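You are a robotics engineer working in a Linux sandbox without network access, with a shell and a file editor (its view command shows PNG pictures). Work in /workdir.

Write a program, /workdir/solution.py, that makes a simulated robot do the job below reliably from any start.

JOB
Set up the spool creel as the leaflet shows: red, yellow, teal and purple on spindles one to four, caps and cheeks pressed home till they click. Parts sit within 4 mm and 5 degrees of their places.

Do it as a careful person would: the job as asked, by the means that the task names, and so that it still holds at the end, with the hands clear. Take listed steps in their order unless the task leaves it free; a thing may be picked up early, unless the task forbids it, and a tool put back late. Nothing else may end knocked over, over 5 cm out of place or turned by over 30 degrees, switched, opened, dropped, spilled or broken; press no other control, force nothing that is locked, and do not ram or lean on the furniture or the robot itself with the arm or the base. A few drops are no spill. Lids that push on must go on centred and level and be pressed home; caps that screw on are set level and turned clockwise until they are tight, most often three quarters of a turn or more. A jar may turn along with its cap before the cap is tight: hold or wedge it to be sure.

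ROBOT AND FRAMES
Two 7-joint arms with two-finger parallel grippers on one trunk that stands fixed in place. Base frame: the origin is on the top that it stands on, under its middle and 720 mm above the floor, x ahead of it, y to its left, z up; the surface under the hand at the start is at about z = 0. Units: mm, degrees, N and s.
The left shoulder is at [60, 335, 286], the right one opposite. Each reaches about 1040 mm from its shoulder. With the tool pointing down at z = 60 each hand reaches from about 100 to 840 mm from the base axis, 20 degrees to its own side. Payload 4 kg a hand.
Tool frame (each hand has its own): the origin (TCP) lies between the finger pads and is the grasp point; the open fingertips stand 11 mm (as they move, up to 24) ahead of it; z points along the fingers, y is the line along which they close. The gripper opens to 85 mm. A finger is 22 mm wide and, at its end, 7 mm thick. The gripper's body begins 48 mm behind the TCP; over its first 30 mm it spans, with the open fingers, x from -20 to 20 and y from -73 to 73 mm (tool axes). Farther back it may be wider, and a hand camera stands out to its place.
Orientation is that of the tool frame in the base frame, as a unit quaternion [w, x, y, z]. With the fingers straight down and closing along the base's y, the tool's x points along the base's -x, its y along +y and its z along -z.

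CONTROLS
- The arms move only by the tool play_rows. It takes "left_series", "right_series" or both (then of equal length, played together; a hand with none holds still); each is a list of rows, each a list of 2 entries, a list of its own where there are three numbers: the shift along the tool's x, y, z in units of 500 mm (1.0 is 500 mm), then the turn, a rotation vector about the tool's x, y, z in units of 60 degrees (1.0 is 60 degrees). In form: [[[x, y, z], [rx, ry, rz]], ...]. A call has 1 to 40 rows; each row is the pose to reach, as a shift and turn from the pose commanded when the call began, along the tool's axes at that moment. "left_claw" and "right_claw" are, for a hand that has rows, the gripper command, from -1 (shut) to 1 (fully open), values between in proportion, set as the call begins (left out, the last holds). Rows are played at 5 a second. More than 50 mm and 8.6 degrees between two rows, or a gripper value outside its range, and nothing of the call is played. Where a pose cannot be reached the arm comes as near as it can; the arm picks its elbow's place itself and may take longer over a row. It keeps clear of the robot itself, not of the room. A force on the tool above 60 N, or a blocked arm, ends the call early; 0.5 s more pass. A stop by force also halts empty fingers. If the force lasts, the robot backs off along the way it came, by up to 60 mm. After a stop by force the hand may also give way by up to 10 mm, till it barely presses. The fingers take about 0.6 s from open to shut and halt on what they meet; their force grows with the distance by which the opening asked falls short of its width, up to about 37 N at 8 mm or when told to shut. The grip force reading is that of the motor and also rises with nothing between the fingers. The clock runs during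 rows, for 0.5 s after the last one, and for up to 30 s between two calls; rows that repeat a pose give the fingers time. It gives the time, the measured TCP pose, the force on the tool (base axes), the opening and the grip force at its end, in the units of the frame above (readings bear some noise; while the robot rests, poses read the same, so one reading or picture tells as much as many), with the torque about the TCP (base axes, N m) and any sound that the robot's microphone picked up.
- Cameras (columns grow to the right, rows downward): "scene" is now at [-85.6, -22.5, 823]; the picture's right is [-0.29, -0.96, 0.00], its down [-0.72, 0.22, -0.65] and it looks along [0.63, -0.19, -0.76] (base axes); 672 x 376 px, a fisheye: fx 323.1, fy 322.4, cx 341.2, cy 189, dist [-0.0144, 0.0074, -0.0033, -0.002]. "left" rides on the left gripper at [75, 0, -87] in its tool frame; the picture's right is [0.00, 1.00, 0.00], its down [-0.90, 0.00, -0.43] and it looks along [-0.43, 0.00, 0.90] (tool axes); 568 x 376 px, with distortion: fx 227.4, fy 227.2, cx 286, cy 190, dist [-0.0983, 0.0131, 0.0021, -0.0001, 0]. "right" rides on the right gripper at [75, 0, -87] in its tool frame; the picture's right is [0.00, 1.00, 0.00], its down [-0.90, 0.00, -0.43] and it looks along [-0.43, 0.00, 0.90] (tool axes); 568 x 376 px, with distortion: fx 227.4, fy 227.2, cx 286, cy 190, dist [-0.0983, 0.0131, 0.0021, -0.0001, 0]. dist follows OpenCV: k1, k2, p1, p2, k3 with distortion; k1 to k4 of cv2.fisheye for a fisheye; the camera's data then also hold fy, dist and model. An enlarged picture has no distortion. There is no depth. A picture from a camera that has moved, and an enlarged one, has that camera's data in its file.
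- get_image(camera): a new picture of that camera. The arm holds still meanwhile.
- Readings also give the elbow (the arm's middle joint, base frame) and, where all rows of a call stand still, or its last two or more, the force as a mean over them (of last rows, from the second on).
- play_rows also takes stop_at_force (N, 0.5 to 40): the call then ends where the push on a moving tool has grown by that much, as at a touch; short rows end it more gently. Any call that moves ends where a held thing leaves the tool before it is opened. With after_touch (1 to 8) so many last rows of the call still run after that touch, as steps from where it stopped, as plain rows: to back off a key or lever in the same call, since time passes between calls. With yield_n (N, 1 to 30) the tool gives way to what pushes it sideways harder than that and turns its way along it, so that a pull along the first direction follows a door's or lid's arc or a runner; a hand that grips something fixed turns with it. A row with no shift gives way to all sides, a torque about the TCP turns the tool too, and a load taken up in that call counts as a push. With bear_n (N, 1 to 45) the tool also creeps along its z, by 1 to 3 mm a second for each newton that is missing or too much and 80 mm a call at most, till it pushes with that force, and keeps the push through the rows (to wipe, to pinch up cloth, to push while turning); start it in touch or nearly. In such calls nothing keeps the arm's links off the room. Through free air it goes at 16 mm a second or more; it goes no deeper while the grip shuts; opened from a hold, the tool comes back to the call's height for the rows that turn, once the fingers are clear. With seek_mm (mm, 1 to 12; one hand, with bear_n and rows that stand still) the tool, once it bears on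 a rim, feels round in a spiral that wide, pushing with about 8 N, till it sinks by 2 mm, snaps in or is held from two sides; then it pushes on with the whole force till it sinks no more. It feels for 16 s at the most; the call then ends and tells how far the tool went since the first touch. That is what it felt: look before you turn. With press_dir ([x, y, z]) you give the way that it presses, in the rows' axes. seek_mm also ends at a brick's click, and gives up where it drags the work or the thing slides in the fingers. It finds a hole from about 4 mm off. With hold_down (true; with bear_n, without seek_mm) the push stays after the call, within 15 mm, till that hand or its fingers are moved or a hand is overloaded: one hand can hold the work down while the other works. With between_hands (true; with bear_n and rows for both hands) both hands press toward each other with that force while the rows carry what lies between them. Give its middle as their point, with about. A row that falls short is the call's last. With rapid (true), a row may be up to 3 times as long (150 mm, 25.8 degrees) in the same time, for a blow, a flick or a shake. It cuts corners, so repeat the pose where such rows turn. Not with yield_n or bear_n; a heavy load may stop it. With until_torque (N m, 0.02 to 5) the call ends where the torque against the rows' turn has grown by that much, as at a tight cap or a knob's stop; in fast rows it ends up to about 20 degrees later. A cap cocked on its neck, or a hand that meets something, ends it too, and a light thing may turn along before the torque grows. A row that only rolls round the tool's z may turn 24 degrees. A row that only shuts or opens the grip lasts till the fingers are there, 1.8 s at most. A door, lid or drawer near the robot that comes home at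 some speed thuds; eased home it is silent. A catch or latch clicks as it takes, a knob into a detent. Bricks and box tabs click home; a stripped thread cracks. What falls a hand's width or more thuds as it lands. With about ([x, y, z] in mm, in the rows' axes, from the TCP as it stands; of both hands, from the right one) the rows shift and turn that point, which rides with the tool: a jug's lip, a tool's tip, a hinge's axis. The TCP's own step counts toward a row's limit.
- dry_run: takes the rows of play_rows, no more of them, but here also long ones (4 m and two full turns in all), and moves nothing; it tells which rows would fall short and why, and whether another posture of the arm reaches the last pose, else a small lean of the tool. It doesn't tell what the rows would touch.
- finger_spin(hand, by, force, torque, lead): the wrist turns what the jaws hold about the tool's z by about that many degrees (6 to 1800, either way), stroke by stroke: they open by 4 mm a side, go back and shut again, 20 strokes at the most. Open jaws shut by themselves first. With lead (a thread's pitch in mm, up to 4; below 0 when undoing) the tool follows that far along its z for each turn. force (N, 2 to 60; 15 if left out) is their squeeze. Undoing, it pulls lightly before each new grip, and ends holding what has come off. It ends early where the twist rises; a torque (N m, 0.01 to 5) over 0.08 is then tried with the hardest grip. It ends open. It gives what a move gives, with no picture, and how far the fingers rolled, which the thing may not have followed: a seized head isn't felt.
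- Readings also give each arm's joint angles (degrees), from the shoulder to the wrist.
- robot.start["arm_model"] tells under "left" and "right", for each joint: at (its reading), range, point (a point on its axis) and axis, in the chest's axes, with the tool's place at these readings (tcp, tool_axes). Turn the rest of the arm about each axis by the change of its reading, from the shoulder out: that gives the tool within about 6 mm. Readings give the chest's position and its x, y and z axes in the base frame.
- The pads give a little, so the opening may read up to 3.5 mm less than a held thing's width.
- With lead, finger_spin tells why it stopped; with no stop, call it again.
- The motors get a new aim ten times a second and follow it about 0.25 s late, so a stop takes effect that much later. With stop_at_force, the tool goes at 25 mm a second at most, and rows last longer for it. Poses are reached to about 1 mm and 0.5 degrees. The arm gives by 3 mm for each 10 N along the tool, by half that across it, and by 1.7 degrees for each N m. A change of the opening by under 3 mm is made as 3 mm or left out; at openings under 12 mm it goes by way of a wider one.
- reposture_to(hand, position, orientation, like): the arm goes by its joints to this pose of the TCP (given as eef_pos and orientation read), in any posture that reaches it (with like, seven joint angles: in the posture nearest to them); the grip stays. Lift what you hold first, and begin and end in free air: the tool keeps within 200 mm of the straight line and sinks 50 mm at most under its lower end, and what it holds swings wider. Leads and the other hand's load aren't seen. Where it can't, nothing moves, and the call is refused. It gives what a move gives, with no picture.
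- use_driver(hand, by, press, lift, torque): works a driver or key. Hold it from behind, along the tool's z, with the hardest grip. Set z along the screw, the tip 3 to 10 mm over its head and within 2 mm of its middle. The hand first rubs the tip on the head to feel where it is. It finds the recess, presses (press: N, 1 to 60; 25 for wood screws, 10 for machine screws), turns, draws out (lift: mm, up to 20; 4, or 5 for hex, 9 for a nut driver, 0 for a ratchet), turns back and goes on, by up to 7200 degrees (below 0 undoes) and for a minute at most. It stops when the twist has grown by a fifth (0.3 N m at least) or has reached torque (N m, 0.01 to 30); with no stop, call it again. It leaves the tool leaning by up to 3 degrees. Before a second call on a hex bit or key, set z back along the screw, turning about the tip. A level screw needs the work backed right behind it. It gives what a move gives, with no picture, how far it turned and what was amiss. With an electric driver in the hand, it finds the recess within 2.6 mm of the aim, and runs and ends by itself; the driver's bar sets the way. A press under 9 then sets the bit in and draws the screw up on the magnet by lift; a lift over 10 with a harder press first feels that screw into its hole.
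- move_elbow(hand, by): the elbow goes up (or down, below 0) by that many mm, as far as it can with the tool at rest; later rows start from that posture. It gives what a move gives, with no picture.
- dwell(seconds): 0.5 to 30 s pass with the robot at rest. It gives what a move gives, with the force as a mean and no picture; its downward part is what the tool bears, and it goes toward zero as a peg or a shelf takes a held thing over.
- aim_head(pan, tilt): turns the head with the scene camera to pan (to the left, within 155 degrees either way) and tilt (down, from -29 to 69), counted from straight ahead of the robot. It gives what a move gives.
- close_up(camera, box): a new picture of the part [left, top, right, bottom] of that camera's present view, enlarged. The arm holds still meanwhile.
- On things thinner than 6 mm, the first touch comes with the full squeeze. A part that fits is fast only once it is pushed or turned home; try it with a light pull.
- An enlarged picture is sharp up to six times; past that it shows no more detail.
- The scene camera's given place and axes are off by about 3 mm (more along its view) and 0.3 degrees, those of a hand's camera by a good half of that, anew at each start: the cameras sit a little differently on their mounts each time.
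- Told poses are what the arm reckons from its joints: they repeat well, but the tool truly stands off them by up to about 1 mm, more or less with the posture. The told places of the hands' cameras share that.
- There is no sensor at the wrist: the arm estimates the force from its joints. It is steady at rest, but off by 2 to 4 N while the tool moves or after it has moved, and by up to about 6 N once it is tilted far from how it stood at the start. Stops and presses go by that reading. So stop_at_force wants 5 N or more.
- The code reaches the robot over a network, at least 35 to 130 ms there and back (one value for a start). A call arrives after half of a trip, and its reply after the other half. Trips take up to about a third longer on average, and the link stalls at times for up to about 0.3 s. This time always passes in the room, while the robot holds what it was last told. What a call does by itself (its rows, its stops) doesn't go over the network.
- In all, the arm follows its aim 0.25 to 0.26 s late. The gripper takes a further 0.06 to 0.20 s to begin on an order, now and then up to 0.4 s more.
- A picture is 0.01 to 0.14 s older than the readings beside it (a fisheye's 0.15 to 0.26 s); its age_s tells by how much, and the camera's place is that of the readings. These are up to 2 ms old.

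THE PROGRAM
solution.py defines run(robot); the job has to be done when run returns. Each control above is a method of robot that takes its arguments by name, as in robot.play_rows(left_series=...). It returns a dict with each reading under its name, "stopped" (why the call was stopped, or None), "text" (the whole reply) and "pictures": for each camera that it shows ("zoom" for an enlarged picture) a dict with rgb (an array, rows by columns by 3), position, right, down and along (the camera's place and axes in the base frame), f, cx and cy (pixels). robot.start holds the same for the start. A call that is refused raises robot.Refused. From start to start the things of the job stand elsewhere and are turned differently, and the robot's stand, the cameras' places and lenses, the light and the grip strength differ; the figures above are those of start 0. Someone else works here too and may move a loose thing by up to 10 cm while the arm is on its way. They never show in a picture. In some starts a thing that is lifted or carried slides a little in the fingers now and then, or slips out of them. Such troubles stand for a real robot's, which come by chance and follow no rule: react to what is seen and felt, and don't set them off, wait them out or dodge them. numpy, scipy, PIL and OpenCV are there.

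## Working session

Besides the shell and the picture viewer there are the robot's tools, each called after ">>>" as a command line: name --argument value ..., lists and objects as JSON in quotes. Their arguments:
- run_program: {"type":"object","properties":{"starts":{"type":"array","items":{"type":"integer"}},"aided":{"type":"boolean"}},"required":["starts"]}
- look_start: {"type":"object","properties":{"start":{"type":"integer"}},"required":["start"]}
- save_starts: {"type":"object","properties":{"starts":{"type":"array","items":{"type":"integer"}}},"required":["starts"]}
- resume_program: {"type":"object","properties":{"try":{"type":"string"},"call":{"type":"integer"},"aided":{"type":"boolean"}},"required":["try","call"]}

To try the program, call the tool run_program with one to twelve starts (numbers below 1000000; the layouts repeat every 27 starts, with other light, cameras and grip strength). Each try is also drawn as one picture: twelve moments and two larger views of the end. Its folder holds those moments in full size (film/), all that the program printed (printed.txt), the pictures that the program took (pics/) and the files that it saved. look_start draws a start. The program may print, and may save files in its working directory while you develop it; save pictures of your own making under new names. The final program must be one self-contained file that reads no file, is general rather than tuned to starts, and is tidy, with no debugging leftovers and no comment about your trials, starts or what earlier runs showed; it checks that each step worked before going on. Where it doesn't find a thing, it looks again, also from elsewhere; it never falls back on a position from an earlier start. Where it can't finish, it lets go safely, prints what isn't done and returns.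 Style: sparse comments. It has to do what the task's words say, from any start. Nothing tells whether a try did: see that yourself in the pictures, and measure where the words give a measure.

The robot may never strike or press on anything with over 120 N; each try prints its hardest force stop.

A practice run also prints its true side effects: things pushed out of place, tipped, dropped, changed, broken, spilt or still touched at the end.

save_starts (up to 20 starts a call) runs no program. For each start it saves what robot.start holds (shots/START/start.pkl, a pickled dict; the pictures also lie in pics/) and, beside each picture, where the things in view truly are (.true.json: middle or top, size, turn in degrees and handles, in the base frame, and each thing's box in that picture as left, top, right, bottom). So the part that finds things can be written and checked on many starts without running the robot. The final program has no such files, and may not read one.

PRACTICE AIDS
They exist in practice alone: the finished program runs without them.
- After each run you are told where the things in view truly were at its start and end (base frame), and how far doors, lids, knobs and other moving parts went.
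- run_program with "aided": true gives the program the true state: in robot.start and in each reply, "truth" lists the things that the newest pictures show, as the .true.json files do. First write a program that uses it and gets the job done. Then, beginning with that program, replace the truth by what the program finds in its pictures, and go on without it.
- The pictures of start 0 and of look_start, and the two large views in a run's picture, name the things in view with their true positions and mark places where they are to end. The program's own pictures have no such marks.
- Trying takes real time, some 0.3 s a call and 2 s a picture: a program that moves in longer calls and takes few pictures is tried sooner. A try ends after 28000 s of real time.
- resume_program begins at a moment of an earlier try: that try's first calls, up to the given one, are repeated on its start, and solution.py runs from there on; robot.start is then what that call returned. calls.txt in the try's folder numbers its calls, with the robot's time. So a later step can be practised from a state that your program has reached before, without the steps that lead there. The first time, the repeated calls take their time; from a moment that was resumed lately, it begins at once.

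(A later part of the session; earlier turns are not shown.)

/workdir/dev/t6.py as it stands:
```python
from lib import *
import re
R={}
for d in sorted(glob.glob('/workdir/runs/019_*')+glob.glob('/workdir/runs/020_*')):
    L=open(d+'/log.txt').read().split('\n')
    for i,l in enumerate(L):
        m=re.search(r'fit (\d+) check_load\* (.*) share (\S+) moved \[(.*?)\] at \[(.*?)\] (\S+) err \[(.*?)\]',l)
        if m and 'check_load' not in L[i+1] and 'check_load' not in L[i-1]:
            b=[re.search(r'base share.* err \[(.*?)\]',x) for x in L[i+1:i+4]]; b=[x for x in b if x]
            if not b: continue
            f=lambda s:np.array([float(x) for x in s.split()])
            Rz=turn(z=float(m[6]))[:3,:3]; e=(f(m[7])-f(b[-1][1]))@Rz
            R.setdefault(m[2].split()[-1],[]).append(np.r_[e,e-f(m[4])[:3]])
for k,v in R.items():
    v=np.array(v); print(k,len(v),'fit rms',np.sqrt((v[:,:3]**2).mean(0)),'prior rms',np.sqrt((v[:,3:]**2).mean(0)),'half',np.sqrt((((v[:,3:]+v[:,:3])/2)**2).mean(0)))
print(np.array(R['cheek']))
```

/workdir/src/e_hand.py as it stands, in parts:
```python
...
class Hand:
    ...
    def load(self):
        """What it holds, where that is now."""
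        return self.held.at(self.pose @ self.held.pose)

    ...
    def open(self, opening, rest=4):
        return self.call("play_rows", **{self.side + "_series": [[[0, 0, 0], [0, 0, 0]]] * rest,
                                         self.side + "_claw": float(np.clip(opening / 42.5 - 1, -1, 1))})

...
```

```bash
cd /workdir && cat src/g_plan.py
```

```text
# ---------------------------------------------------------------- choosing postures and ways

PARKED = np.array([0, -25, 0, 50, 0, 55, 90.0])
CARRY = 138.0


def crowding(gaps, ample, least):
    """A cost that grows as the gaps shrink, and is infinite where one is too small."""
    return np.where(gaps.min(-1) < least, np.inf, (np.clip(1 - gaps / ample, 0, None) ** 2).sum(-1) * 8)


def lift_of(part):
    """How far a part has to rise to pass over everything."""
    return max(CARRY - part.corners()[:, 2].min(), 12)


def upward(lows, rise):
    """Tracks: for each pose, those on the way straight up from it."""
    return np.stack([shift(z=rise * t) @ lows for t in (0, 0.08, 0.2, 0.35, 0.55, 0.75, 1)], 1)


def aside(poses, ahead):
    """The tool moved so that its camera sees what was under the load."""
    across = unit(poses[..., :3, 1] * [1, 1, 0])
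    moved = poses.copy()
    moved[..., :3, 3] += ahead * np.cross(across, UP) + 22 * across
    return moved


def from_above(tools):
    return (tools[:, 2, 2] < -0.5) & (np.abs(tools[:, 2, 1]) < 0.5)


class Planner:
    def __init__(self, bench):
        self.bench = bench
        self.tried, self.shunned = [], []

    def around(self, hand):
        """What the links of this hand's arm have to keep clear of."""
        return self.bench.obstacles(self.bench.posts[self.bench.hands.index(hand)], *self.bench.parts)

    def stances(self, hand, tracks, cost):
        """The best posture at the end of each track of tool poses, with its cost."""
        best, postures = np.full(len(tracks), np.inf), np.zeros((len(tracks), 7))
        things = self.around(hand) + [link for h in self.bench.hands if h is not hand for link in h.links(PARKED)]
        for third in range(-75, 76, 15):
            joints, room = hand.arm.inverse(tracks.reshape(-1, 4, 4), third)
            joints, room = joints.reshape(len(tracks), -1, 7), room.reshape(len(tracks), -1).min(1)
            here = cost + crowding(room[:, None], 40, 5) + (third / 45) ** 2 + (np.ptp(joints, axis=1).max(1) / 40) ** 2
            for side, posture in self.shunned:
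                here += 12 * (side == hand.side) * np.exp(-(np.abs(joints[:, -1] - posture).max(1) / 25) ** 2)
            live = np.flatnonzero(here < best)
            if len(live):
                balls = hand.arm.link_balls(joints[live][:, [0, -1]].reshape(-1, 7)).reshape(len(live), -1, 4)
                here = here[live] + crowding(clearance(balls, things, 70), 70, 12)
                better = live[here < best[live]]
                best[better], postures[better] = here[here < best[live]], joints[better, -1]
        return best, postures

    def room_for(self, tracks, gap, *without, least=0.5):
        """The cost of how near the hand comes to things along each track."""
        gaps = clearance(place_balls(tracks, hand_balls(round(min(gap, 85)))), self.bench.obstacles(*without), 18)
        return crowding(gaps, 18, least) + crowding(gaps, 3, least) / 2 + (tracks[:, 0, 2, 1] / 0.3) ** 2

    def placings(self, part, grasp, tool, *without):
        """The ways to set a part down at its pose, with the tool so in its frame: its poses, the tracks and their costs."""
        kind = kind_of(part.name)
        seats = (part.pose @ kind.turns)[from_above(part.pose @ kind.turns @ tool)]
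        if not len(seats):
            return seats, seats, np.array([np.inf])
        tracks = upward(shift(z=grasp.let_go) @ seats @ tool, lift_of(part) - grasp.let_go)
        tracks = np.concatenate([tracks, aside(tracks[:, -1:], -15 if kind.long else 40)], 1)
        return seats, tracks, self.room_for(tracks, grasp.width + kind.slack, *without, least=-1.5)

    def pick(self, part, seat, *without):
        """The cost, hand, posture over the part, turn of the part and grasp that suit both the part and its seat."""
        kind, best = kind_of(part.name), (np.inf,)
        for grasp in sorted(kind.grasps, key=lambda grasp: grasp.cost):
            turns = kind.turns[from_above(part.pose @ kind.turns @ grasp.pose)]
            if not len(turns) or grasp.cost > best[0]:
                continue
            ups = upward(part.pose @ turns @ grasp.pose, lift_of(part))
            up_cost = self.room_for(ups, grasp.opening, part, *without)
            if not np.isfinite(up_cost.min()):
                continue
            _, downs, down_cost = self.placings(part.at(seat), grasp, grasp.pose, part, *without)
            for hand in self.bench.hands if np.isfinite(down_cost.min()) else ():
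                (a, starts), (b, ends) = self.stances(hand, ups, up_cost), self.stances(hand, downs, down_cost)
                total = (a + np.abs(starts - hand.joints).max(1) / 200)[:, None] + b + grasp.cost
                total += np.abs(starts[:, None] - ends).max(2) / 120
                if total.min() < best[0]:
                    i = total.min(1).argmin()
                    best = total.min(), hand, starts[i], turns[i], grasp
        return best

    def place(self, hand, seat):
        """The posture beside the seat, and the part's pose in it."""
        seats, tracks, cost = self.placings(hand.held.at(seat), hand.grasp, inv(hand.held.pose))
        if np.isfinite(cost.min()):
            cost, postures = self.stances(hand, tracks, cost)
            cost += np.abs(postures - hand.joints).max(1) / 120
        if not np.isfinite(cost.min()):
            raise Awkward(f"the {hand.held.name} can't be set down as it is held")
        return postures[cost.argmin()], seats[cost.argmin()]

    def resting_places(self, part):
        """Poses in which the part could stand or lie in the clear, the handiest first."""
        bench, kind = self.bench, kind_of(part.name)
        low, high = bench.spots.min(0) + [140, 70, -1], bench.spots.max(0) - [140, 70, -1]
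        spots = bench.spots[np.all((bench.spots > low) & (bench.spots < high), axis=1) & ~bench.unseen]
        others, rests = bench.things(part) + bench.room[1:], []
        for lie in (kind.upright, kind.flat):
            turns = ANY_WAY[:1] if kind.free is ROUND and lie[2, 2] else ANY_WAY[:12 if lie[2, 2] else 24:3]
            poses = np.array([shift(*spot) @ T @ lie for spot in spots for T in turns])
            room = clearance(place_balls(poses, part.boxed(0).solid.balls), others, 70).min(1)
            worth = room - np.linalg.norm(poses[:, :3, 3] - part.middle, axis=1) / 25 - np.abs(poses[:, 1, 3]) / 15
            chosen = []
            for pose in poses[room > 15][np.argsort(-worth[room > 15])]:
                if all(apart(pose, other) > 110 or np.linalg.norm(rotvec(inv(other) @ pose)) > 1 for other in chosen):
                    chosen.append(pose)
            rests += chosen[:8 * len(turns)]
        return rests

    def relay(self, part, seat):
        """A resting place from which the part can go to its seat or be stood up, and the plan to take it there."""
        rests = self.resting_places(part)
        for rest in rests:
            cost, *plan = self.pick(part, rest)
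            if np.isfinite(cost) and any(np.isfinite(self.pick(part.at(rest), goal, part)[0]) for goal in [seat, *rests[:4]]):
                return rest, plan
        raise Lost(part, "lies where the fingers can't take it")

    def vantage(self, hand, point, distance, seen_from=(), part=None):
        """A posture from which the hand's camera sees the point, and from another side than before. A part there is
        to be hidden little, and to be seen in depth from the two sides together."""
        back = shift(*-(LENS + distance * unit(np.array([-0.25, 0, 1]))))
        poses = np.concatenate([shift(*point) @ ANY_WAY @ pointing_down(0, tilt) @ back for tilt in (-30, -15, 0, 15, 35)])
        eyes = poses[:, :3] @ [*LENS, 1]
        cost = crowding(clearance(place_balls(poses, hand.balls()), self.bench.obstacles(), 60), 60, 25)
        cost += 6 * (1 + poses[:, 2, 2])
        for T in seen_from:
            cost += 5 * np.maximum(0, poses[:, :3, 1] @ T[:3, 1]) ** 2
            if part:
                line = T[:3, 1] if kind_of(part.name).free is ROUND else part.pose[:3, 0]
                cost += 25 * np.exp(-(np.cross(unit(eyes - point), unit(apply(T, LENS) - point)) @ line / 0.35) ** 2)
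        if part:
            marks = apply(part.pose, np.random.default_rng(0).choice(part.solid.outline(1e3 * UP)[0], 24))
            hidden = [thing.hides(np.tile(marks, (len(eyes), 1)), np.repeat(eyes, 24, 0)) for thing in self.bench.things(part)]
            cost += 40 * np.any(hidden, 0).reshape(-1, 24).mean(1)
        cost, postures = self.stances(hand, poses[:, None], cost)
        cost += np.abs(postures - hand.joints).max(1) / 120
        return cost.min(), postures[cost.argmin()]

    def pressing(self, part):
        """The hand, its posture over a part, and the pose in which its shut fingertips rest on the part."""
        top = part.pose @ shift(z=part.solid.high[2]) @ kind_of(part.name).turns
        tools = np.concatenate([top @ pointing_down(yaw, tilt) @ shift(-11 * np.sign(tilt), 0, -fingertip(0))
                                for yaw, tilt in ((0, 0), (25, 0), (-25, 0), (0, 15), (0, -15))])
        tracks = upward(tools, CARRY - top[0, 2, 3])
        room, options = self.room_for(tracks, 0, *self.bench.fallen, least=-1.5) + 600 * (1 + tools[:, 2, 2]), []
        for hand in self.bench.hands:
            cost, postures = self.stances(hand, tracks, room)
            cost += np.abs(postures - hand.joints).max(1) / 40
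            options.append((cost.min(), hand, postures[cost.argmin()], tools[cost.argmin()]))
        cost, *best = min(options, key=lambda option: option[0])
        if not np.isfinite(cost):
            raise Hiccup(f"the fingers can't get at the {part.name} to press it")
        return best

    def is_free(self, hand, way):
        """Whether the arm may swing through these postures; near their ends it may be as close to things as it is there."""
        joints = np.concatenate([np.linspace(a, b, int(np.abs(b - a).max() / 3) + 2) for a, b in zip(way, way[1:])])
        poses = hand.arm.forward(joints)[0]
        other = [link for h in self.bench.hands if h is not hand for link in h.links()]
        low = Thing(Solid(Piece(3000, 3000, (-500, 75))), np.eye(4))
        gone = np.r_[0, np.cumsum(np.abs(np.diff(joints, axis=0)).max(1))][:, None]
        for balls, things in ((place_balls(poses, hand.balls()), self.bench.obstacles() + other + [low]),
                              (hand.arm.link_balls(joints), self.around(hand) + other)):
            gaps = clearance(balls, things, 25)
            need = np.minimum(np.minimum(gaps[0] + 0.3 * gone, gaps[-1] + 0.3 * (gone[-1] - gone)) - 3, 18)
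            if np.any(gaps < need):
                return False
        return True

    def ways(self, hand, goal):
        """Lists of postures that lead to the goal, the plainest first."""
        start = hand.joints
        yield [start, goal]

        def lifted(joints, by):
            higher, room = hand.arm.inverse(shift(z=by) @ hand.arm.forward(joints[None])[0], joints[2])
            return higher[0] if room[0] > 2 else joints

        for by in (40, 100, 200, 300):
            yield [start, lifted((start + goal) / 2, by), goal]
            yield [start, lifted(start, by), lifted(goal, by), goal]
        random = np.random.default_rng(0)
        for k in range(150):
            a, b = lifted(start, random.uniform(0, 300)), lifted(goal, random.uniform(0, 300))
            middle = lifted(a + (b - a) * random.uniform(size=7), 100) + random.normal(size=7) * (5 + k / 8)
            yield [start, a, np.clip(middle, *(hand.arm.limits + [5, -5]).T), b, goal]

    def travel(self, hand, goal):
        if np.abs(hand.joints - goal).max() < 1:
            return
        way = next((way for way in self.ways(hand, goal) if self.is_free(hand, way)), None)
        if way is None:
            raise Awkward("the arm finds no free way")
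        for a, b in zip(way, way[1:]):
            if np.abs(b - a).max() > 0.5:
                hand.swing(a, b)

    def go(self, hand, goal):
        """Takes this arm to a posture, with the other one out of its way."""
        self.tried = [(hand.side, goal)]
        for other in self.bench.hands:
            if other is not hand and np.abs(other.joints - PARKED).max() > 8:
                self.travel(other, PARKED)
        self.travel(hand, goal)
```

```bash
cd /workdir && cat src/h_job.py
```

```text
# ---------------------------------------------------------------- looking for things

class Lookout:
    def __init__(self, robot, bench, planner):
        self.robot, self.bench, self.planner, self.hands = robot, bench, planner, bench.hands
        self.vantages = []

    def overview(self):
        """Three enlarged pictures of the head's camera that cover the table."""
        eye = self.robot.get_image(camera="scene")["pictures"]["scene"]
        K = np.array([[eye["f"], 0, eye["cx"]], [0, eye["fy"], eye["cy"]], [0, 0, 1]])
        axes, views = np.array([eye[k] for k in ("right", "down", "along")]), []
        for y in (-480, 0, 480):
            points = (grid((-40, 720), (y - 380, y + 380), 380.0).reshape(1, -1, 3) - eye["position"]) @ axes.T
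            pixels = cv2.fisheye.projectPoints(points, np.zeros(3), np.zeros(3), K, np.array(eye["dist"], float))[0][0]
            box = np.clip([pixels.min(0), pixels.max(0)], 0, eye["rgb"].shape[1::-1]).astype(int).ravel().tolist()
            views.append(View(self.robot.close_up(camera="scene", box=box)["pictures"]["zoom"]))
        return views

    def survey(self):
        for hand in self.hands:
            hand.swing(hand.joints, PARKED)
        self.hands[0].call("aim_head", pan=0, tilt=69)
        views = self.overview()
        self.bench.find_fixtures(views)
        self.bench.find_walls(views)
        self.bench.take_stock(views)

    def prepare(self):
        """Whatever is still missing of the first survey and the cameras' calibration."""
        bench = self.bench
        if not bench.fixtures:
            self.survey()
        self.search(lambda: len(bench.fixtures) == len(FIXTURES), bench.spots.mean(0))
        if len(bench.fixtures) < len(FIXTURES):
            raise Hopeless("a part of the kit is not to be seen")
        for hand in self.hands:
            if not hand.calibrated:
                self.calibrate(hand)

    def look_at(self, point, distance, hands=None, seen_from=(), part=None):
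        """Brings the camera of the better placed hand over the point."""
        options = [(*self.planner.vantage(hand, point, distance, seen_from, part), hand) for hand in hands or self.hands]
        cost, posture, hand = min(options, key=lambda option: option[0])
        if not np.isfinite(cost):
            raise Hiccup("no camera gets a view of that place")
        self.planner.go(hand, posture)
        return hand

    def search(self, found, near, name=None, reach=None):
        """Looks over the table until found() holds, also for a fallen part of that name: over all that is within
        reach of a place, or else over what hasn't been seen yet."""
        bench = self.bench
        left = np.linalg.norm(bench.spots - near * [1, 1, 0], axis=1) < reach if reach else bench.unseen
        while not found() and left.any():
            spots = bench.spots[left]
            crowd = np.linalg.norm(spots[:, None] - spots, axis=2) < 150
            chosen = crowd[(np.minimum(crowd.sum(1), 20) / (200 + np.linalg.norm(spots - near, axis=1))).argmax()]
            left[np.flatnonzero(left)[chosen]] = False
            point = spots[chosen].mean(0)
            try:
                hand = self.look_at(point, 400, None, [T for p, T in self.vantages if np.linalg.norm(p - point) < 120])
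            except Hiccup:
                continue
            self.vantages.append((point, hand.pose))
            if len(bench.fixtures) < len(FIXTURES):
                bench.find_fixtures([hand.look()])
            view, area = self.scan(hand, point, 200)
            if not reach:
                bench.take_stock([view], *area)
            if name and not found():
                self.find_fallen(hand, view, name, area)

    def scan(self, hand, point, reach):
        area = about(point[0], reach), about(point[1], reach)
        return hand.look(grid(*area, reach).reshape(-1, 3)), area

    def second_view(self, hand, part):
        self.look_at(part.middle, 200 + part.solid.radius / 2, [hand], [hand.pose], part)
        return hand.look(part.corners(), 30)

    def find_fallen(self, hand, view, name, area):
        """Tries each way that the part might lie, level or propped up, and confirms the best from another side."""
        bench, things = self.bench, self.bench.things()

        def ranked(views, trials, least, overlap):
            results = []
            for part, spread, bonus in trials:
                pose, share = fit(views, part, spread, things)
                if share > least and bench.has_room_for(part.at(pose), overlap):
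                    results.append((share + bonus, (part.at(pose), spread, bonus)))
            return [trial for _, trial in sorted(results, key=lambda result: -result[0])]

        guesses = [new_part(name, guess) for guess in bench.guesses(view, name, *area)]
        trials = [(part, leeway(part, shifts, turns), bonus) for part in guesses if view.shows(part, things) > 0.3
                  for shifts, turns, bonus in (((4, 4, 0.7), (0, 0, 6), 0.08), ((5, 5, 4), (6, 6, 6), 0))]
        likely = ranked([view], trials, 0.6, 8)
        for _ in range(2):
            if likely:
                second = self.second_view(hand, likely[0][0])
                shown = [second.shows(trial[0], things) > 0.3 for trial in likely]
                closer = ranked([view, second], list(itertools.compress(likely, shown))[:8], 0.6, 8)
                for part, spread, _ in ranked([view, second], closer, 0.7, 3):
                    if fit([second], part, spread / 10, things)[1] > 0.65:
                        return bench.fallen.append(part)
                likely = [trial for trial, done in zip(likely[1:], shown[1:]) if not done]

    def hunt(self, lost):
        """Looks for a part around the place where it was last known."""
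        bench = self.bench
        bench.forget(lost)
        known = len(bench.named(lost.name))
        for reach in (110, 260):
            self.search(lambda: len(bench.named(lost.name)) > known, lost.middle, lost.name, reach)

    def find_again(self, hand, name, spread, company=()):
        """Fits a fixture, with the parts in its company, to a picture: where it was, or else where its colours are."""
        thing = self.bench.fixtures[name]
        view = hand.look(thing.corners(), 40)

        def fitted(pose, spread):
            thing.pose = pose
            mounted = [part for part in self.bench.assembled() if part.name in company]
            others = [t for t in self.bench.things(thing) if t.name not in company]
            return fit([view], [thing, *mounted], spread, [*others, hand.load] if hand.held else others)

        before = on_table(thing.pose)
        pose, share = fitted(before, spread)
        if share < 0.8:
            view = hand.look()
            for _, guess in PATTERNS[name].search([view], about(before[0, 3], 130), about(before[1, 3], 130)):
                other = fitted(guess, (8, 8, 1, 0.1, 0.1, 3))
                if other[1] > share + 0.1:
                    pose, share = other
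        thing.pose = on_table(pose) if share > 0.45 else before
        if share <= 0.45:
            raise Hiccup(f"the {name} doesn't show clearly")
        return pose, view

    def calibrate(self, hand):
        """Finds how the camera sits on its mount, from views of the base from four sides."""
        base, tools, seen = self.bench.base, [], []
        for _ in range(4):
            self.look_at(base.middle, 290, [hand], tools)
            tools.append(hand.pose)
            pose, view = self.find_again(hand, "base", (6, 6, 2, 0.3, 0.3, 2))
            seen.append(fit([view], base.at(pose), (1, 1, 2, 0.4, 0.4, 0.4), self.bench.things(base))[0])

        def misfit(x):
            X, B = pose_of(x[:6]), shift(*x[6:9]) @ turn(z=x[9]) @ shift(z=50)
            errors = [numbers(inv(B) @ W @ X @ inv(W) @ S @ shift(z=50)) / np.repeat([0.5, 0.1], 3)
                      for W, S in zip(tools, seen)]
            return np.r_[np.ravel(errors), x[:6] / np.repeat([2, 0.25], 3), x[8] / 0.7]

        best = least_squares(misfit, np.r_[np.zeros(6), base.pose[:3, 3], yaw_of(base.pose)])
        if np.abs(best.fun).max() > 4:
            raise Hiccup("the views of the base disagree")
        hand.correction, hand.calibrated = pose_of(best.x[:6]), True
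        base.pose = shift(*best.x[6:8]) @ turn(z=best.x[9])

    def study_rack(self):
        rack = self.bench.fixtures["rack"]
        hand = self.look_at(rack.middle, 330)
        places = [inv(rack.pose) @ part.pose for part in self.bench.racked]
        self.find_again(hand, "rack", (7, 7, 0.5, 0.1, 0.1, 3))
        for part, place in zip(self.bench.racked, places):
            part.pose = rack.pose @ place
        self.bench.rack_studied = True

    def next_part(self, name):
        """The part of that name to take next: one that has fallen, or else the one seen best."""
        bench = self.bench
        if not bench.rack_studied and any(part.name == name for part in bench.racked):
            self.study_rack()
        for _ in range(3):
            self.search(lambda: bench.named(name), bench.base.middle, name)
            if bench.named(name):
                return max(bench.named(name), key=lambda part: round(bench.scores.get(part, 1), 1))
            bench.unseen[:] = True
        raise Hopeless(f"no {name} is to be seen")

    def sight(self, hand, part):
        """Looks over the place of a loose part, and returns the part as it now stands."""
        if part not in self.bench.loose:
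            return part
        known = len(self.bench.named(part.name))
        view, area = self.scan(hand, part.middle, 130)
        self.bench.take_stock([view], *area)
        for there in self.bench.named(part.name):
            if apart(there.pose, part.pose) < 22:
                return there
        if len(self.bench.named(part.name)) < known:
            raise Lost(part, "is gone")
        raise Hiccup(f"the {part.name} has been moved")

    def check_load(self, hand):
        """Measures how the part sits in the fingers."""
        load, kind = hand.load, kind_of(hand.held.name)
        across, swivel = hand.pose[:3, 1], (0.4, 1.2 if kind.free is ROUND else 0.5, 0.4)
        spread = leeway(load, kind.slide, swivel, np.array([np.cross(across, UP), across, UP]))
        pose, share = best_fit([hand.look(load.corners(), 12)], load, spread)
        if share < 0.5:
            raise Awkward(f"the {load.name} doesn't show in the fingers")
        hand.held = load.at(inv(hand.pose) @ pose)

    def examine(self, hand, part):
        """Measures a part that has been let go; a long or half hidden one from two sides."""
        kind, things = kind_of(part.name), self.bench.things(part)
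        views = [hand.look(part.corners(), 15)]
        spread = np.multiply((0.8, 0.8, 1.2, 0.8, 0.8, 0.5), kind.free)
        pose, share = best_fit(views, part, spread, things)
        if kind.long or share < 0.8 or misplacement(part, pose) > SEATED or views[0].shows(part, things) < 0.3:
            pose, share = best_fit([*views, self.second_view(hand, part)], part, spread, things)
        if share < 0.6:
            raise Lost(part, "is not where it was let go")
        part.pose = pose


# ---------------------------------------------------------------- the job

SEATED = 3.0
TRIES = 12
HOPS = [(0, 0), (1, 0), (-1, 0), (0, 1), (0, -1), (1, 1), (-1, -1), (1, -1), (-1, 1)]


class Job:
    def __init__(self, robot):
        reading, self.sounds = dict(robot.start), []
        self.hands = [Hand(robot, side, reading, self.sounds) for side in ("left", "right")]
        self.bench = Bench(self.hands)
        self.planner = Planner(self.bench)
        self.lookout = Lookout(robot, self.bench, self.planner)

    @property
    def holder(self):
        return next((hand for hand in self.hands if hand.held), None)

    @property
    def clicked(self):
        return self.sounds[-1:] == ["snap"]

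    def fetch(self, part, hand, posture, spin, grasp):
        """Takes up a part, as planned."""
        bench, kind = self.bench, kind_of(part.name)
        self.planner.go(hand, posture)
        hand.open(grasp.opening, rest=1)
        part, views = self.lookout.sight(hand, part), []
        level = np.abs(part.pose[2, :3]).max() > 0.9999
        spread = leeway(part, (3, 3, 0.8), (0, 0, 2)) if level else leeway(part, (2, 2, 2), (2, 2, 2))
        if part in bench.racked:
            spread = np.multiply((3, 1.5, 0.7, 1.5, 0.2, 1), kind.free)
        for near in (False, True):
            views.append(hand.look(part.corners(), 15))
            pose, share = best_fit(views, part, spread, bench.things(part))
            if share < 0.65 and (near or views[0].shows(part, bench.things(part)) > 0.3):
                raise Lost(part, "doesn't show clearly")
            part.pose = pose
            tool = part.pose @ spin @ grasp.pose
            if not np.isfinite(self.planner.room_for(upward(tool[None], lift_of(part)), grasp.opening, part)[0]):
                raise Hiccup(f"there is no room for the fingers at the {part.name}")
            height = 0 if near else part.corners()[:, 2].max() + 12 - hand.lowest(tool)
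            hand.approach(shift(z=hand.pose[2, 3] - tool[2, 3]) @ tool, shift(z=height) @ tool, rest=2)
        hand.open(0, rest=2)
        held = inv(hand.pose) @ part.pose @ spin
        held[1, 3] = inv(grasp.pose)[1, 3]
        if abs(hand.gap - grasp.width + 1) > 4 or hand.move(shift(z=15) @ tool, stop_at_force=20)["stopped"]:
            hand.open(grasp.opening)
            raise Lost(part, "doesn't come with the fingers")
        bench.forget(part)
        hand.held, hand.grasp = part.at(held), grasp
        hand.move(shift(z=max(lift_of(part), 15)) @ tool)

    def aim(self, hand, seat):
        """Brings the load beside its seat and measures both. Returns the pose that the load has to reach."""
        base, kind = self.bench.base, kind_of(hand.held.name)
        for _ in range(4):
            posture, goal = self.planner.place(hand, base.pose @ seat)
            planned, goal = goal @ inv(hand.held.pose), inv(base.pose) @ goal
            self.planner.go(hand, posture)
            self.lookout.check_load(hand)
            pose, _ = self.lookout.find_again(hand, "base", (4, 4, 0.7, 0.1, 0.1, 1), ["cheek"] * kind.long)
            if np.all(np.abs(numbers(inv(planned) @ pose @ goal @ inv(hand.held.pose))) < 8):
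                break
        pose = shift(z=pose[2, 3]) @ on_table(pose)
        if not kind.long:
            mouth = apply(pose @ seat, [(x, y, kind.entry - d) for x in (-22, 22) for y in (-22, 22) for d in (0, 20)])
            pose = fit([hand.look(mouth)], base.at(pose), (0.5, 0.5, 0.2, 0, 0, 0), [*self.bench.things(base), hand.load])[0]
        return pose @ goal

    def insert(self, hand, goal):
        """Lowers the load gently into its seat; if it lands on the rim, it tries again a little to each side."""
        kind, let_go = kind_of(hand.held.name), hand.grasp.let_go
        seated = goal @ inv(hand.held.pose)
        inside, deep = seated[2, 3] + kind.entry - 10, seated[2, 3] + max(let_go + 4, 0.4 * kind.entry)
        hand.approach(shift(z=hand.pose[2, 3] - seated[2, 3]) @ seated, shift(z=kind.entry + 6) @ seated)
        for hop in HOPS:
            tool = shift(*goal[:2, :2] @ hop * kind.hop) @ seated
            hand.settle(shift(z=kind.entry + 4) @ tool)
            hand.move(shift(z=let_go or -3) @ tool, step=3.0, stop_at_force=8)
            if deep < hand.pose[2, 3] < inside:
                hand.move(shift(z=seated[2, 3] + let_go - hand.pose[2, 3]) @ hand.pose, step=3.0, stop_at_force=15, yield_n=3)
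            if hand.pose[2, 3] < deep:
                return
            hand.move(shift(z=5) @ hand.pose)
        raise Awkward(f"the {hand.held.name} doesn't find its way in")

    def let_go(self, hand, pose):
        """Leaves the load at that pose, and returns it."""
        part, hand.held = hand.held.at(pose), None
        self.bench.fallen.append(part)
        hand.open(hand.grasp.width + kind_of(part.name).slack, rest=3)
        self.rise(hand)
        return part

    def rise(self, hand):
        by = CARRY - hand.lowest(hand.pose)
        if by > 2:
            hand.move(shift(z=by) @ hand.pose)

    def press(self, part):
        """Presses a part from above with shut fingertips until it clicks. Returns the hand."""
        hand, posture, tool = self.planner.pressing(part)
        hand.open(0, rest=1)
        self.planner.go(hand, posture)
        hand.approach(shift(z=10) @ tool)
        hand.move(shift(z=-8) @ tool, step=4.0, stop_at_force=8)
        for force in (30, 45):
            if not self.clicked:
                hand.move(hand.pose, rest=7, bear_n=force, press_dir=(-UP @ tool[:3, :3]).tolist())
        hand.move(shift(z=15) @ hand.pose)
        hand.open(50, rest=1)
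        self.rise(hand)
        return hand

    def set_aside(self, hand, rests):
        """Sets the load down on the first of these resting places that the arm can reach."""
        for rest in rests:
            with contextlib.suppress(Awkward):
                posture, goal = self.planner.place(hand, rest)
                self.planner.go(hand, posture)
                tool = goal @ inv(hand.held.pose)
                hand.approach(shift(z=hand.pose[2, 3] - tool[2, 3]) @ tool, shift(z=30) @ tool)
                hand.move(shift(z=-5) @ tool, step=4.0, stop_at_force=7)
                return self.let_go(hand, goal)
        raise Hiccup(f"there is no place to set the {hand.held.name} down")

    def take(self, part, seat):
        """Fetches a part in a grasp that suits its seat. If there is none, it lays the part in a better place."""
        cost, *plan = self.planner.pick(part, seat)
        if np.isfinite(cost):
            return self.fetch(part, *plan)
        rest, plan = self.planner.relay(part, seat)
        self.fetch(part, *plan)
        self.lookout.check_load(self.holder)
        self.set_aside(self.holder, [rest])
        raise Hiccup(f"the {part.name} had to be laid another way")

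    def attempt(self, name, seat):
        bench, kind = self.bench, kind_of(name)

        def sits(part, pressed):
            return misplacement(part, bench.base.pose @ seat) < SEATED + 2 * (kind.clicks and not pressed)

        self.lookout.prepare()
        if not self.holder:
            part = self.lookout.next_part(name)
            if not sits(part, pressed=False):
                self.take(part, bench.base.pose @ seat)
        hand = self.holder
        if hand:
            self.insert(hand, self.aim(hand, seat))
            part = self.let_go(hand, bench.base.pose @ seat)
        self.lookout.examine(hand or self.lookout.look_at(part.middle, 250, part=part), part)
        if kind.clicks and not self.clicked and sits(part, pressed=False):
            self.lookout.examine(self.press(part.at(bench.base.pose @ seat)), part)
        if not sits(part, pressed=True):
            raise Hiccup(f"the {name} doesn't sit in its place")
        if kind.clicks and not self.clicked:
            raise Hiccup(f"the {name} doesn't click")
        bench.forget(part)
        bench.placed.append(part.at(seat))

    def recover(self, trouble):
        self.planner.shunned += self.planner.tried
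        for hand in self.hands:
            self.rise(hand)
        if isinstance(trouble, Awkward) and self.holder:
            self.set_aside(self.holder, self.planner.resting_places(self.holder.load))
        if isinstance(trouble, Lost):
            self.lookout.hunt(trouble.part)

    def step(self, name, seat):
        self.sounds.clear()
        self.planner.shunned.clear()
        trouble = None
        for _ in range(TRIES):
            try:
                if trouble:
                    self.recover(trouble)
                return self.attempt(name, seat)
            except Hiccup as hiccup:
                trouble = hiccup
        raise Hopeless(str(trouble))

    def withdraw(self):
        """Sets down whatever is still held, and takes both hands clear."""
        for hand in self.hands:
            try:
                self.rise(hand)
                if hand.held:
                    self.set_aside(hand, self.planner.resting_places(hand.load))
                self.planner.travel(hand, PARKED)
            except Hiccup as hiccup:
                print(f"The {hand.side} hand stays where it is: {hiccup}.")


def run(robot):
    job = Job(robot)
    try:
        while job.bench.remaining():
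            job.step(*job.bench.remaining()[0])
    except Hopeless as reason:
        print(f"Stopped: {reason}.")
    job.withdraw()
    missing = [name for name, _ in job.bench.remaining()]
    print("Not done: " + ", ".join(missing) + "." if missing else "The creel is set up.")
```

```bash
cd /workdir && cat dev/sub.py dev/build.sh dev/drop.py dev/log.py dev/ev.sh dev/lg.sh dev/resume.sh dev/mc.py; cat /tmp/t2.py /tmp/t6.py; ls runs | tail -30
```

```text
def sub(f,*pairs):
    s=open(f).read()
    for a,b in zip(pairs[::2],pairs[1::2]):
        assert s.count(a)==1,(f,a,s.count(a))
        s=s.replace(a,b)
    open(f,'w').write(s)
def between(f,a,b,new):
    s=open(f).read(); i=s.index(a); j=s.index(b,i) if b else len(s)
    open(f,'w').write(s[:i]+new+s[j:])
#!/bin/bash
# build.sh [extra files]: library plus a development script
cd /workdir; cat src/?_*.py "$@" > solution.py
_rng = None; _travel = Planner.travel; _done = set()
def _travel2(self, hand, goal):
    n = len(self.bench.placed)
    if hand.held and n not in _done:
        _done.add(n)
        if _rng.uniform() < _P[hand.held.name.split()[-1]]:
            if _rng.uniform() < 0.4: hand.move(shift(z=-_rng.uniform(0, 85)) @ hand.pose)
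            else:
                way = next(w for w in self.ways(hand, goal) if self.is_free(hand, w))
                q = np.concatenate([np.linspace(a, b, 10)[1:] for a, b in zip(way, way[1:])]); k = _rng.integers(len(q) - 1)
                _travel(self, hand, q[k])
            load, hand.held = hand.load, None
            log('DROP', load.name, load.middle); hand.open(hand.gap + 20, rest=3); hand.open(0)
            raise Lost(load, 'was dropped')
    return _travel(self, hand, goal)
Planner.travel = _travel2
_run1 = run
def run(robot):
    global _rng
    _rng = np.random.default_rng(int(abs(robot.start['left_eef_pos'][0] * 10 + robot.start['pictures']['left']['f'] * 100))); _run1(robot)


# ---- development logging
import pickle, time, os, traceback, sys
np.set_printoptions(precision=2, suppress=True, linewidth=220)
_LOG = open('log.txt', 'w'); _T = {'t': 0, 'n': 0, 'fit': 0, 'truth': []}
os.makedirs('fits', exist_ok=True)
def log(*a): print('%6.1f #%d' % (_T['t'], _T['n']), *a, file=_LOG, flush=True)
class Spy:
    def __init__(s, r): s.r = r; s.start = r.start; s.Refused = r.Refused
    def __getattr__(s, name):
        f = getattr(s.r, name)
        def g(**k):
            try: r = f(**k)
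            except s.r.Refused as e:
                log('REFUSED', name, e); raise
            _T['n'] += 1; _T['t'] = r.get('time_s', _T['t'])
            if r.get('truth'): _T['truth'] = r['truth']
            if name in ('play_rows', 'reposture_to'):
                side = k.get('hand') or ('left' if 'left_series' in k else 'right')
                opts = {a: (np.round(b, 2).tolist()) for a, b in k.items() if a not in ('hand', 'position', 'orientation', 'like') and 'series' not in a}
                extra = {a: b for a, b in r.items() if b and not a.startswith(('left', 'right', 'chest', 'head ', 'stopped')) and a not in ('text', 'time_s', 'pictures', 'truth')}
                lines = ['STOP' if 'changed by as much' in r['stopped'] else 'STOP ' + r['stopped'][:150]] if r['stopped'] else []
                opts.pop('press_dir', 0)
                log('  ', name[:4], side[0], sys._getframe(2).f_back.f_code.co_name, len(k.get(side + '_series', ())), opts, np.array(r[side + '_eef_pos']), 'q', np.round(r[side + '_joint angles']).astype(int), 'F', np.round(r[side + '_ft_force'], 1), 'gap', r[side + '_finger_gap'], r[side + '_grasp_force'], extra or '', ' | '.join(lines)[:400])
            return r
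        return g
_fit = fit
def _overlay(view, thing, others):
    im = (255 * (view.rgb[..., ::-1] / 255.) ** .7).astype('u1').copy()
    Pp, tn, out = thing.solid.outline(apply(inv(thing.pose), view.eye))
    seen = view.sees(apply(thing.pose, Pp + .35 * out), [thing, *others])
    for u in view.project(apply(thing.pose, Pp[seen])): cv2.circle(im, (int(round(u[0] * 16)), int(round(u[1] * 16))), 12, (255, 255, 0), -1, cv2.LINE_AA, 4)
    return im
def _spec(t):
    for n, v in list(globals().items()):
        if v is t.solid: return n, t.pose, t.name
    return [(p.middle, p.half, p.axis, p.cut, p.drawn) for p in t.solid.pieces], t.pose, t.name
def fit(views, things, spread, others=()):
    pose, share = _fit(views, things, spread, others)
    who = sys._getframe(1).f_code.co_name
    if who == 'best_fit': who = sys._getframe(2).f_code.co_name + '*'
    thing, *more = things if isinstance(things, list) else [things]
    if who != 'take_stock' and not (who == 'ranked' and (share < 0.72 or len(views) == 1 and share < 0.8)):
        _T['fit'] += 1; k = _T['fit']
        tr = _T['truth']; tr = tr.get('things', tr) if isinstance(tr, dict) else tr
        mid = thing.at(pose).middle; c = [t for t in tr if all(w in t['name'] for w in thing.name.split())]
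        e = min([mid - t['centre'] for t in c], key=np.linalg.norm) if c else ''
        log('  fit', k, who, thing.name, 'share %.2f' % share, 'moved', numbers(inv(thing.pose) @ pose), 'at', pose[:3, 3], '%.1f' % yaw_of(pose), 'err', e)
        cv2.imwrite('fits/%03d.jpg' % k, _overlay(views[-1], thing.at(pose), others), [1, 88])
        pickle.dump(dict(views=[dict(rgb=cv2.imencode('.jpg', v.rgb, [1, 97])[1], axes=v.axes, eye=v.eye, f=v.f, centre=v.centre, size=v.size, screens=[_spec(t) for t in v.screens]) for v in views], thing=_spec(thing), more=[_spec(t) for t in more], spread=spread, others=[_spec(t) for t in others]), open('fits/%03d.pkl' % k, 'wb'))
    return pose, share
def _wrap(cls, name, after=None):
    f = getattr(cls, name)
    def g(self, *a, **k):
        t0 = time.process_time()
        if not after: log(name.upper(), *[x if isinstance(x, str) else getattr(x, 'name', getattr(x, 'side', '')) for x in a])
        try: r = f(self, *a, **k)
        except Hiccup as e:
            if not hasattr(e, 'told'): log('!!', name, type(e).__name__, e); e.told = 1
            raise
        if after: log(name, '%.1fs' % (time.process_time() - t0), after(self, r, *a))
        return r
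    setattr(cls, name, g)
for _n in ('step', 'take', 'fetch', 'aim', 'insert', 'recover', 'press', 'set_aside', 'inspect', 'withdraw'):
    if hasattr(Job, _n): _wrap(Job, _n)
for _n in ('calibrate', 'study_rack', 'hunt', 'examine', 'find_fallen'): _wrap(Lookout, _n)
_wrap(Bench, 'take_stock', lambda b, r, *a: ' '.join('%s%.2f@%d,%d,%d' % (p.name[:3], b.scores.get(p, 0), *p.pose[:3, 3]) for p in b.loose))
_wrap(Planner, 'pick', lambda p, r, *a: (round(r[0], 1), r[1].side, r[2].round().tolist(), 'spin', round(yaw_of(r[3])), 'tilt', round(180 - lean_of(r[4].pose)), 'w', r[4].width) if len(r) > 1 else 'none')
_wrap(Lookout, 'calibrate', lambda j, r, h: numbers(h.correction))
_wrap(Job, 'insert', lambda j, r, h, g: 'height %.1f' % (h.load.pose[2, 3] - g[2, 3]))
_wrap(Job, 'attempt', lambda j, r, *a: 'ok')
_wrap(Lookout, 'examine', lambda j, r, h, p: 'off %.1f %s' % (min(misplacement(p, j.bench.base.pose @ s) for n, s in STEPS if n == p.name), p.name))
def _dump(job):
    b = job.bench
    d = dict(n=_T['n'], start={k: v for k, v in job.lookout.robot.start.items() if k in ('arm_model', 'chest position', 'chest axes')},
             pictures={k: {a: (c.shape if a == 'rgb' else c) for a, c in dict(p).items()} for k, p in job.lookout.robot.start['pictures'].items()},
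             fixtures={k: _spec(t) for k, t in b.fixtures.items()}, spots=b.spots, unseen=b.unseen, studied=b.rack_studied,
             hands=[(h.correction, h.calibrated) for h in job.hands], scores=[b.scores.get(p, 1) for p in b.loose],
             **{k: [_spec(t) for t in getattr(b, k)] for k in ('room', 'loose', 'racked', 'fallen', 'placed')})
    os.makedirs('state', exist_ok=True); pickle.dump(d, open('state/%d.pkl' % _T['n'], 'wb'))
def _unspec(s):
    sol, pose, name = s
    return Thing(globals()[sol] if isinstance(sol, str) else Solid(*[Piece(*zip(m - h, m + h), axis=a, cut=c, drawn=d) for m, h, a, c, d in sol]), pose, name)
def _load(job):
    d, b = _STATE, job.bench
    b.fixtures = {k: _unspec(t) for k, t in d['fixtures'].items()}; b.spots, b.unseen = d['spots'], d['unseen']
    for k in ('room', 'loose', 'racked', 'fallen', 'placed'): setattr(b, k, [_unspec(t) for t in d.get(k, ())])
    b.rack_studied = d.get('studied', False)
    b.scores = {**dict(zip(b.loose, d['scores'])), **{k: 9 for k in b.fixtures}}
    for h, (c, ok) in zip(job.hands, d['hands']): h.correction, h.calibrated = c, ok
    _T['n'] = d['n']
_step = Job.step
def _step2(self, *a):
    _dump(self); return _step(self, *a)
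Job.step = _step2
_STATE = None
_run = run
def run(robot):
    spy = Spy(robot)
    if _STATE:
        spy.start = {**robot.start, **_STATE['start'], 'pictures': {k: {**p, 'rgb': np.zeros(p['rgb'], 'u1')} for k, p in _STATE['pictures'].items()}}
        _init = Job.__init__
        def _init2(job, r): _init(job, r); _load(job)
        Job.__init__ = _init2
    try: _run(spy)
    except Exception:
        log(traceback.format_exc()); print(traceback.format_exc()[-300:])
    print('sim %.0f s, %d calls, cpu %.0f' % (_T['t'], _T['n'], time.process_time()))
#!/bin/bash
# ev.sh RUN...: the events of runs
for r in "$@"; do echo == $r; grep -E '!!|DROP|STEP|fit .* find_fallen|SET_ASIDE|FETCH|Traceback' $r/log.txt | sed -E 's/moved \[[^]]*\] //; s/ +/ /g; s/\[ /[/g' | cut -c1-130 | awk '{k=$3 $4 $5 $6 $7; if(k==p){c++}else{if(c)printf " x%d",c+1; c=0; printf "\n%s",$0}; p=k}' | awk '/STEP/{h=$0;f="";next} /FETCH/&&h{f=1;next} h&&NF{print h;h=""} NF{print}' | head -${N:-40}; done
#!/bin/bash
# lg.sh RUN FROM_PATTERN [TO_PATTERN]
awk -v a="$2" -v b="${3:-zzzz}" '$0~a{p=1} p&&$0~b{exit} p' /workdir/runs/$1/log.txt | sed -E "s/q \[[^]]*\]//; s/ +/ /g; s/\[ /[/g; s/stop_at_force/saf/; s/ \{\}//; s/^ ?[0-9.]+ //" | cut -c1-${W:-190}
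#!/bin/bash
# resume.sh RUN CALL [extra files]: dev build that begins with the state dumped at that call
cd /workdir; r=$1; n=$2; shift 2
python3 -c "
import base64,zlib
print('import base64, zlib; _STATE = pickle.loads(zlib.decompress(base64.b64decode(%r)))' % base64.b64encode(zlib.compress(open('runs/$r/state/$n.pkl','rb').read())))" > /tmp/state.py
dev/build.sh dev/log.py /tmp/state.py "$@"
from lib import *
sys.path.insert(0,'/tmp')
from t2 import plan
from multiprocessing import Pool
RUNS=[r for r in sorted(os.listdir('/workdir/runs')) if r[:3] in ('021','022')]
def one(a):
    kindname,seed=a; rng=np.random.default_rng(seed)
    for _ in range(200):
        run=RUNS[rng.integers(len(RUNS))]; ns=[int(os.path.basename(f)[:-4]) for f in glob.glob(f'/workdir/runs/{run}/state/*')]
        job=load_job(run,ns[rng.integers(len(ns))]); b=job.bench
        if 'base' not in b.fixtures or not b.remaining(): continue
        name,seat=b.remaining()[0]
        if name.split()[-1]!=kindname or not b.named(name): continue
        old=b.named(name)[0]; b.forget(old); seat=b.base.pose@seat; kind=kind_of(name)
        for _ in range(100):
            t=rng.uniform(); p=(old.middle*(1-t)+seat[:3,3]*t+rng.normal(size=3)*45)*[1,1,0]
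            p[2]=b.level_at(p,name)
            if p[2] not in (0,24): continue
            R=turn(z=rng.uniform(0,360)); part=new_part(name,shift(*p)@R@kind.flat)
            others=b.things()+b.room[1:]
            def gap(pose): return clearance(place_balls(pose[None],part.solid.balls)+[0,0,1.5,0],others,30).min()
            if gap(part.pose)<0.3: continue
            how='free'
            if kindname in('spool','cap','bar') and p[2]==0:
                for d in range(int(rng.uniform(0,120))):
                    q=shift(*R[:3,1])@part.pose
                    if gap(q)<0.3: how='touch'; break
                    part.pose=q
            if p[2]: 
                if (b.base.distance(part.corners()*[1,1,0]+[0,0,5])>0).mean()>0.3: continue
                how='deck'
            b.fallen.append(part)
            return kindname,seed,run,how,(inv(b.base.pose)@np.r_[part.middle,1])[:3].round(),part.middle.round(),plan(job,part,seat)
if __name__=='__main__':
    with Pool(os.cpu_count()) as pool:
        for k in sys.argv[2:]:
            res=[r for r in pool.map(one,[(k,s) for s in range(int(sys.argv[1]))]) if r]
            import collections
            print(k,collections.Counter((r[3],r[-1].split()[0]) for r in res))
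            for r in res:
                if 'NONE' in r[-1]: print('   ',*r[1:])
from lib import *
def plan(job,part,seat):
    pl=job.planner; b=job.bench; t=time.time(); out=[]
    for n in range(3):
        c,*p=pl.pick(part,seat)
        if np.isfinite(c): return 'ok%d '%n+' '.join(out)+' then %.0f w%s (%.1fs)'%(c,p[3].width,time.time()-t)
        try: rest,p=pl.relay(part,seat)
        except Lost: return 'NONE%d '%n+' '.join(out)+' (%.1fs)'%(time.time()-t)
        out.append('w%s>%s'%(p[3].width,'up' if rest[2,2]>.5 else 'flat')); part.pose=rest
    return 'NONE9 '+' '.join(out)
from lib import *
# all normal picks still feasible?
import collections
bad=0;n=0;worst=collections.defaultdict(float)
for run in sorted(os.listdir('/workdir/runs')):
    if run[:3] not in ('021','022') : continue
    for f in glob.glob(f'/workdir/runs/{run}/state/*'):
        job=load_job(run,int(os.path.basename(f)[:-4])); b=job.bench
        if 'base' not in b.fixtures: continue
        name,seat=b.remaining()[0]
        for part in b.named(name)[:1]:
            c,*p=job.planner.pick(part,b.base.pose@seat); n+=1; worst[name]=max(worst[name],c)
            if not np.isfinite(c) or p[3].cost>=12: print(run,f[-8:],name,part.middle,c,p and (p[3].width,p[3].cost))
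print(n,dict(worst))
021_start15
021_start16
021_start9
022_start10
022_start13
022_start15
022_start16
022_start17
022_start18
022_start19
022_start9
023_start10
024_start10
024_start19
024_start3
025_start27
025_start28
025_start29
025_start30
026_start31
026_start32
026_start33
026_start34
026_start35
026_start36
027_start28
027_start29
027_start30
027_start37
027_start38
```

```bash
cd /workdir && python3 - <<'E'
import json,glob
f=sorted(glob.glob('shots/*/pics/*scene*.true.json')+glob.glob('shots/*/*.true.json'))
seen=set()
for g in f[:60]:
    d=json.load(open(g)); th=d.get('things',d) if isinstance(d,dict) else d
    for t in th:
        if t['name'] not in seen:
            seen.add(t['name']); print({k:v for k,v in t.items() if k not in('box',)})
E
grep -n -B6 -A3 'met something' runs/027_start30/log.txt | sed -E "s/q \[[^]]*\]//; s/ +/ /g" | cut -c1-200 | head -50
```

```text
{'name': 'creel base', 'centre': [319.0, -182.0, 58.0], 'size': [290.0, 160.0, 116.0], 'yaw': -89.0, 'tilt': 0, 'foot_top_z': [0.0, 116.0]}
{'name': 'felt brake washer', 'centre': [244.0, 212.0, 19.0], 'size': [38.0, 38.0, 5.0], 'yaw': -90.0, 'tilt': 0, 'foot_top_z': [16.0, 21.0]}
{'name': 'red yarn spool', 'centre': [95.0, 89.0, 35.0], 'size': [51.0, 48.0, 70.0], 'yaw': -173.0, 'tilt': 0, 'foot_top_z': [0.0, 70.0]}
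{'name': 'yellow yarn spool', 'centre': [314.0, 29.0, 35.0], 'size': [51.0, 48.0, 70.0], 'yaw': -17.0, 'tilt': 0, 'foot_top_z': [0.0, 70.0]}
{'name': 'teal yarn spool', 'centre': [153.0, -105.0, 35.0], 'size': [51.0, 48.0, 70.0], 'yaw': 117.0, 'tilt': 0, 'foot_top_z': [0.0, 70.0]}
{'name': 'purple yarn spool', 'centre': [337.0, 132.0, 35.0], 'size': [51.0, 48.0, 70.0], 'yaw': 86.0, 'tilt': 0, 'foot_top_z': [0.0, 70.0]}
{'name': 'tension bar', 'centre': [289.0, -488.0, 21.0], 'size': [17.0, 17.0, 231.0], 'yaw': -99.0, 'tilt': 90, 'foot_top_z': [11.0, 31.0]}
{'name': 'reed', 'centre': [273.0, -598.0, 47.0], 'size': [227.0, 15.0, 62.0], 'yaw': -9.0, 'tilt': 0, 'foot_top_z': [16.0, 78.0]}
{'name': 'stop cap', 'centre': [421.0, 367.0, 10.0], 'size': [21.0, 21.0, 20.0], 'yaw': -92.0, 'tilt': 0, 'foot_top_z': [0.0, 20.0]}
{'name': 'slotted cheek', 'centre': [199.0, -150.0, 43.0], 'size': [12.0, 72.0, 73.0], 'yaw': -68.0, 'tilt': 0, 'foot_top_z': [6.0, 79.0]}
{'name': 'leaflet', 'centre': [592.0, 84.0, 133.0], 'size': [420.0, 193.0, 265.0], 'yaw': -95.0, 'tilt': 0, 'foot_top_z': [0.0, 265.0]}
703- 930.3 #436 repo l travel 0 {} [353.5 420.4 165.7] F [-0.2 -0.8 2. ] gap 34.4 0.1 
704- 931.0 #437 play l fetch 1 {'left_claw': -0.2} [353.4 420.6 165.3] F [-0.1 -0.6 2. ] gap 34.4 0.1 
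705- 931.0 #438 fit 188 fetch* cap share 0.89 moved [-0.02 -0.45 0.12 -0. -0. -0. ] at [353.14 417.06 0. ] -0.0 err [-0.86 1.06 -0.1 ]
706- 936.7 #439 play l approach 9 {'stop_at_force': 10} [352.8 420.3 56.9] F [-0.8 -0.2 0.7] gap 34.4 0.0 
707- 936.7 #440 fit 189 fetch* cap share 0.87 moved [ 0.1 0.02 -0.35 -0. -0. -0. ] at [353.23 417.08 -0.35] -0.0 err [-0.77 1.08 -0.45]
708- 939.0 #441 play l approach 5 {'stop_at_force': 10} [354.1 420.9 32.5] F [-0.4 0. 1.6] gap 34.4 0.0 STOP
709: 939.0 #441 !! fetch Hiccup the hand met something
710- 939.0 #441 RECOVER 
711- 941.2 #442 play l rise 8 {} [354. 420.9 162.7] F [-0.9 -0.1 0.5] gap 34.4 0.1 
712- 941.2 #442 TAKE cap 
--
720- 959.5 #447 play l approach 9 {'stop_at_force': 10} [353.4 417.6 54.7] F [-0.4 -1.1 0.3] gap 34.4 0.0 
721- 959.5 #448 fit 192 fetch* cap share 0.79 moved [ 0.05 0.28 1.09 -0. -0. 0. ] at [353.33 417.56 0.66] 0.0 err [-0.67 1.56 0.56]
722- 959.5 #448 fit 193 fetch* cap share 0.79 moved [ 0.04 -0.11 0.1 -0. -0. 0. ] at [353.32 417.18 -0.33] -0.0 err [-0.68 1.18 -0.43]
723- 959.5 #448 fit 194 fetch* cap share 0.79 moved [ 0.06 0.49 1.6 -0. -0. 0. ] at [353.34 417.77 1.16] 0.0 err [-0.66 1.77 1.06]
724- 959.5 #448 fit 195 <genexpr> cap share 0.79 moved [-0. 0.01 0.03 -0. -0. 0. ] at [353.34 417.79 1.2 ] 0.0 err [-0.66 1.79 1.1 ]
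725- 962.1 #449 play l approach 5 {'stop_at_force': 10} [353.6 417.1 31.2] F [0. 0.3 2.4] gap 34.4 0.3 STOP
726: 962.1 #449 !! fetch Hiccup the hand met something
727- 962.1 #449 RECOVER 
728- 964.3 #450 play l rise 8 {} [353.4 417.2 160.6] F [ 0.3 -0.5 0.7] gap 34.4 0.1 
729- 964.3 #450 TAKE cap 
--
736- 975.1 #454 play l approach 9 {'stop_at_force': 10} [352.8 417.6 54.4] F [-0.8 0.6 0.4] gap 34.4 0.0 
737- 975.1 #455 fit 198 fetch* cap share 0.77 moved [ 0.07 0.13 0.62 -0. -0. 0. ] at [353.25 417.41 0.23] 0.0 err [-0.75 1.41 0.13]
738- 975.1 #455 fit 199 fetch* cap share 0.79 moved [ 0.09 -0.07 0.07 -0. -0. 0. ] at [353.27 417.21 -0.32] 0.0 err [-0.73 1.21 -0.42]
739- 975.1 #455 fit 200 fetch* cap share 0.76 moved [ 0.06 0.26 0.94 -0. -0. 0. ] at [353.24 417.53 0.55] 0.0 err [-0.76 1.53 0.45]
740- 975.1 #455 fit 201 <genexpr> cap share 0.76 moved [ 0. 0.01 0.01 -0. -0. 0. ] at [353.24 417.54 0.56] 0.0 err [-0.76 1.54 0.46]
741- 977.7 #456 play l approach 5 {'stop_at_force': 10} [353.1 416.9 31. ] F [-0.4 -1.5 2.5] gap 34.4 0.2 STOP
742: 977.7 #456 !! fetch Hiccup the hand met something
743- 977.7 #456 RECOVER 
744- 979.9 #457 play l rise 8 {} [353.3 417.3 161.2] F [-0.8 -1.1 0. ] gap 34.4 0.1 
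745- 979.9 #457 TAKE cap 
```

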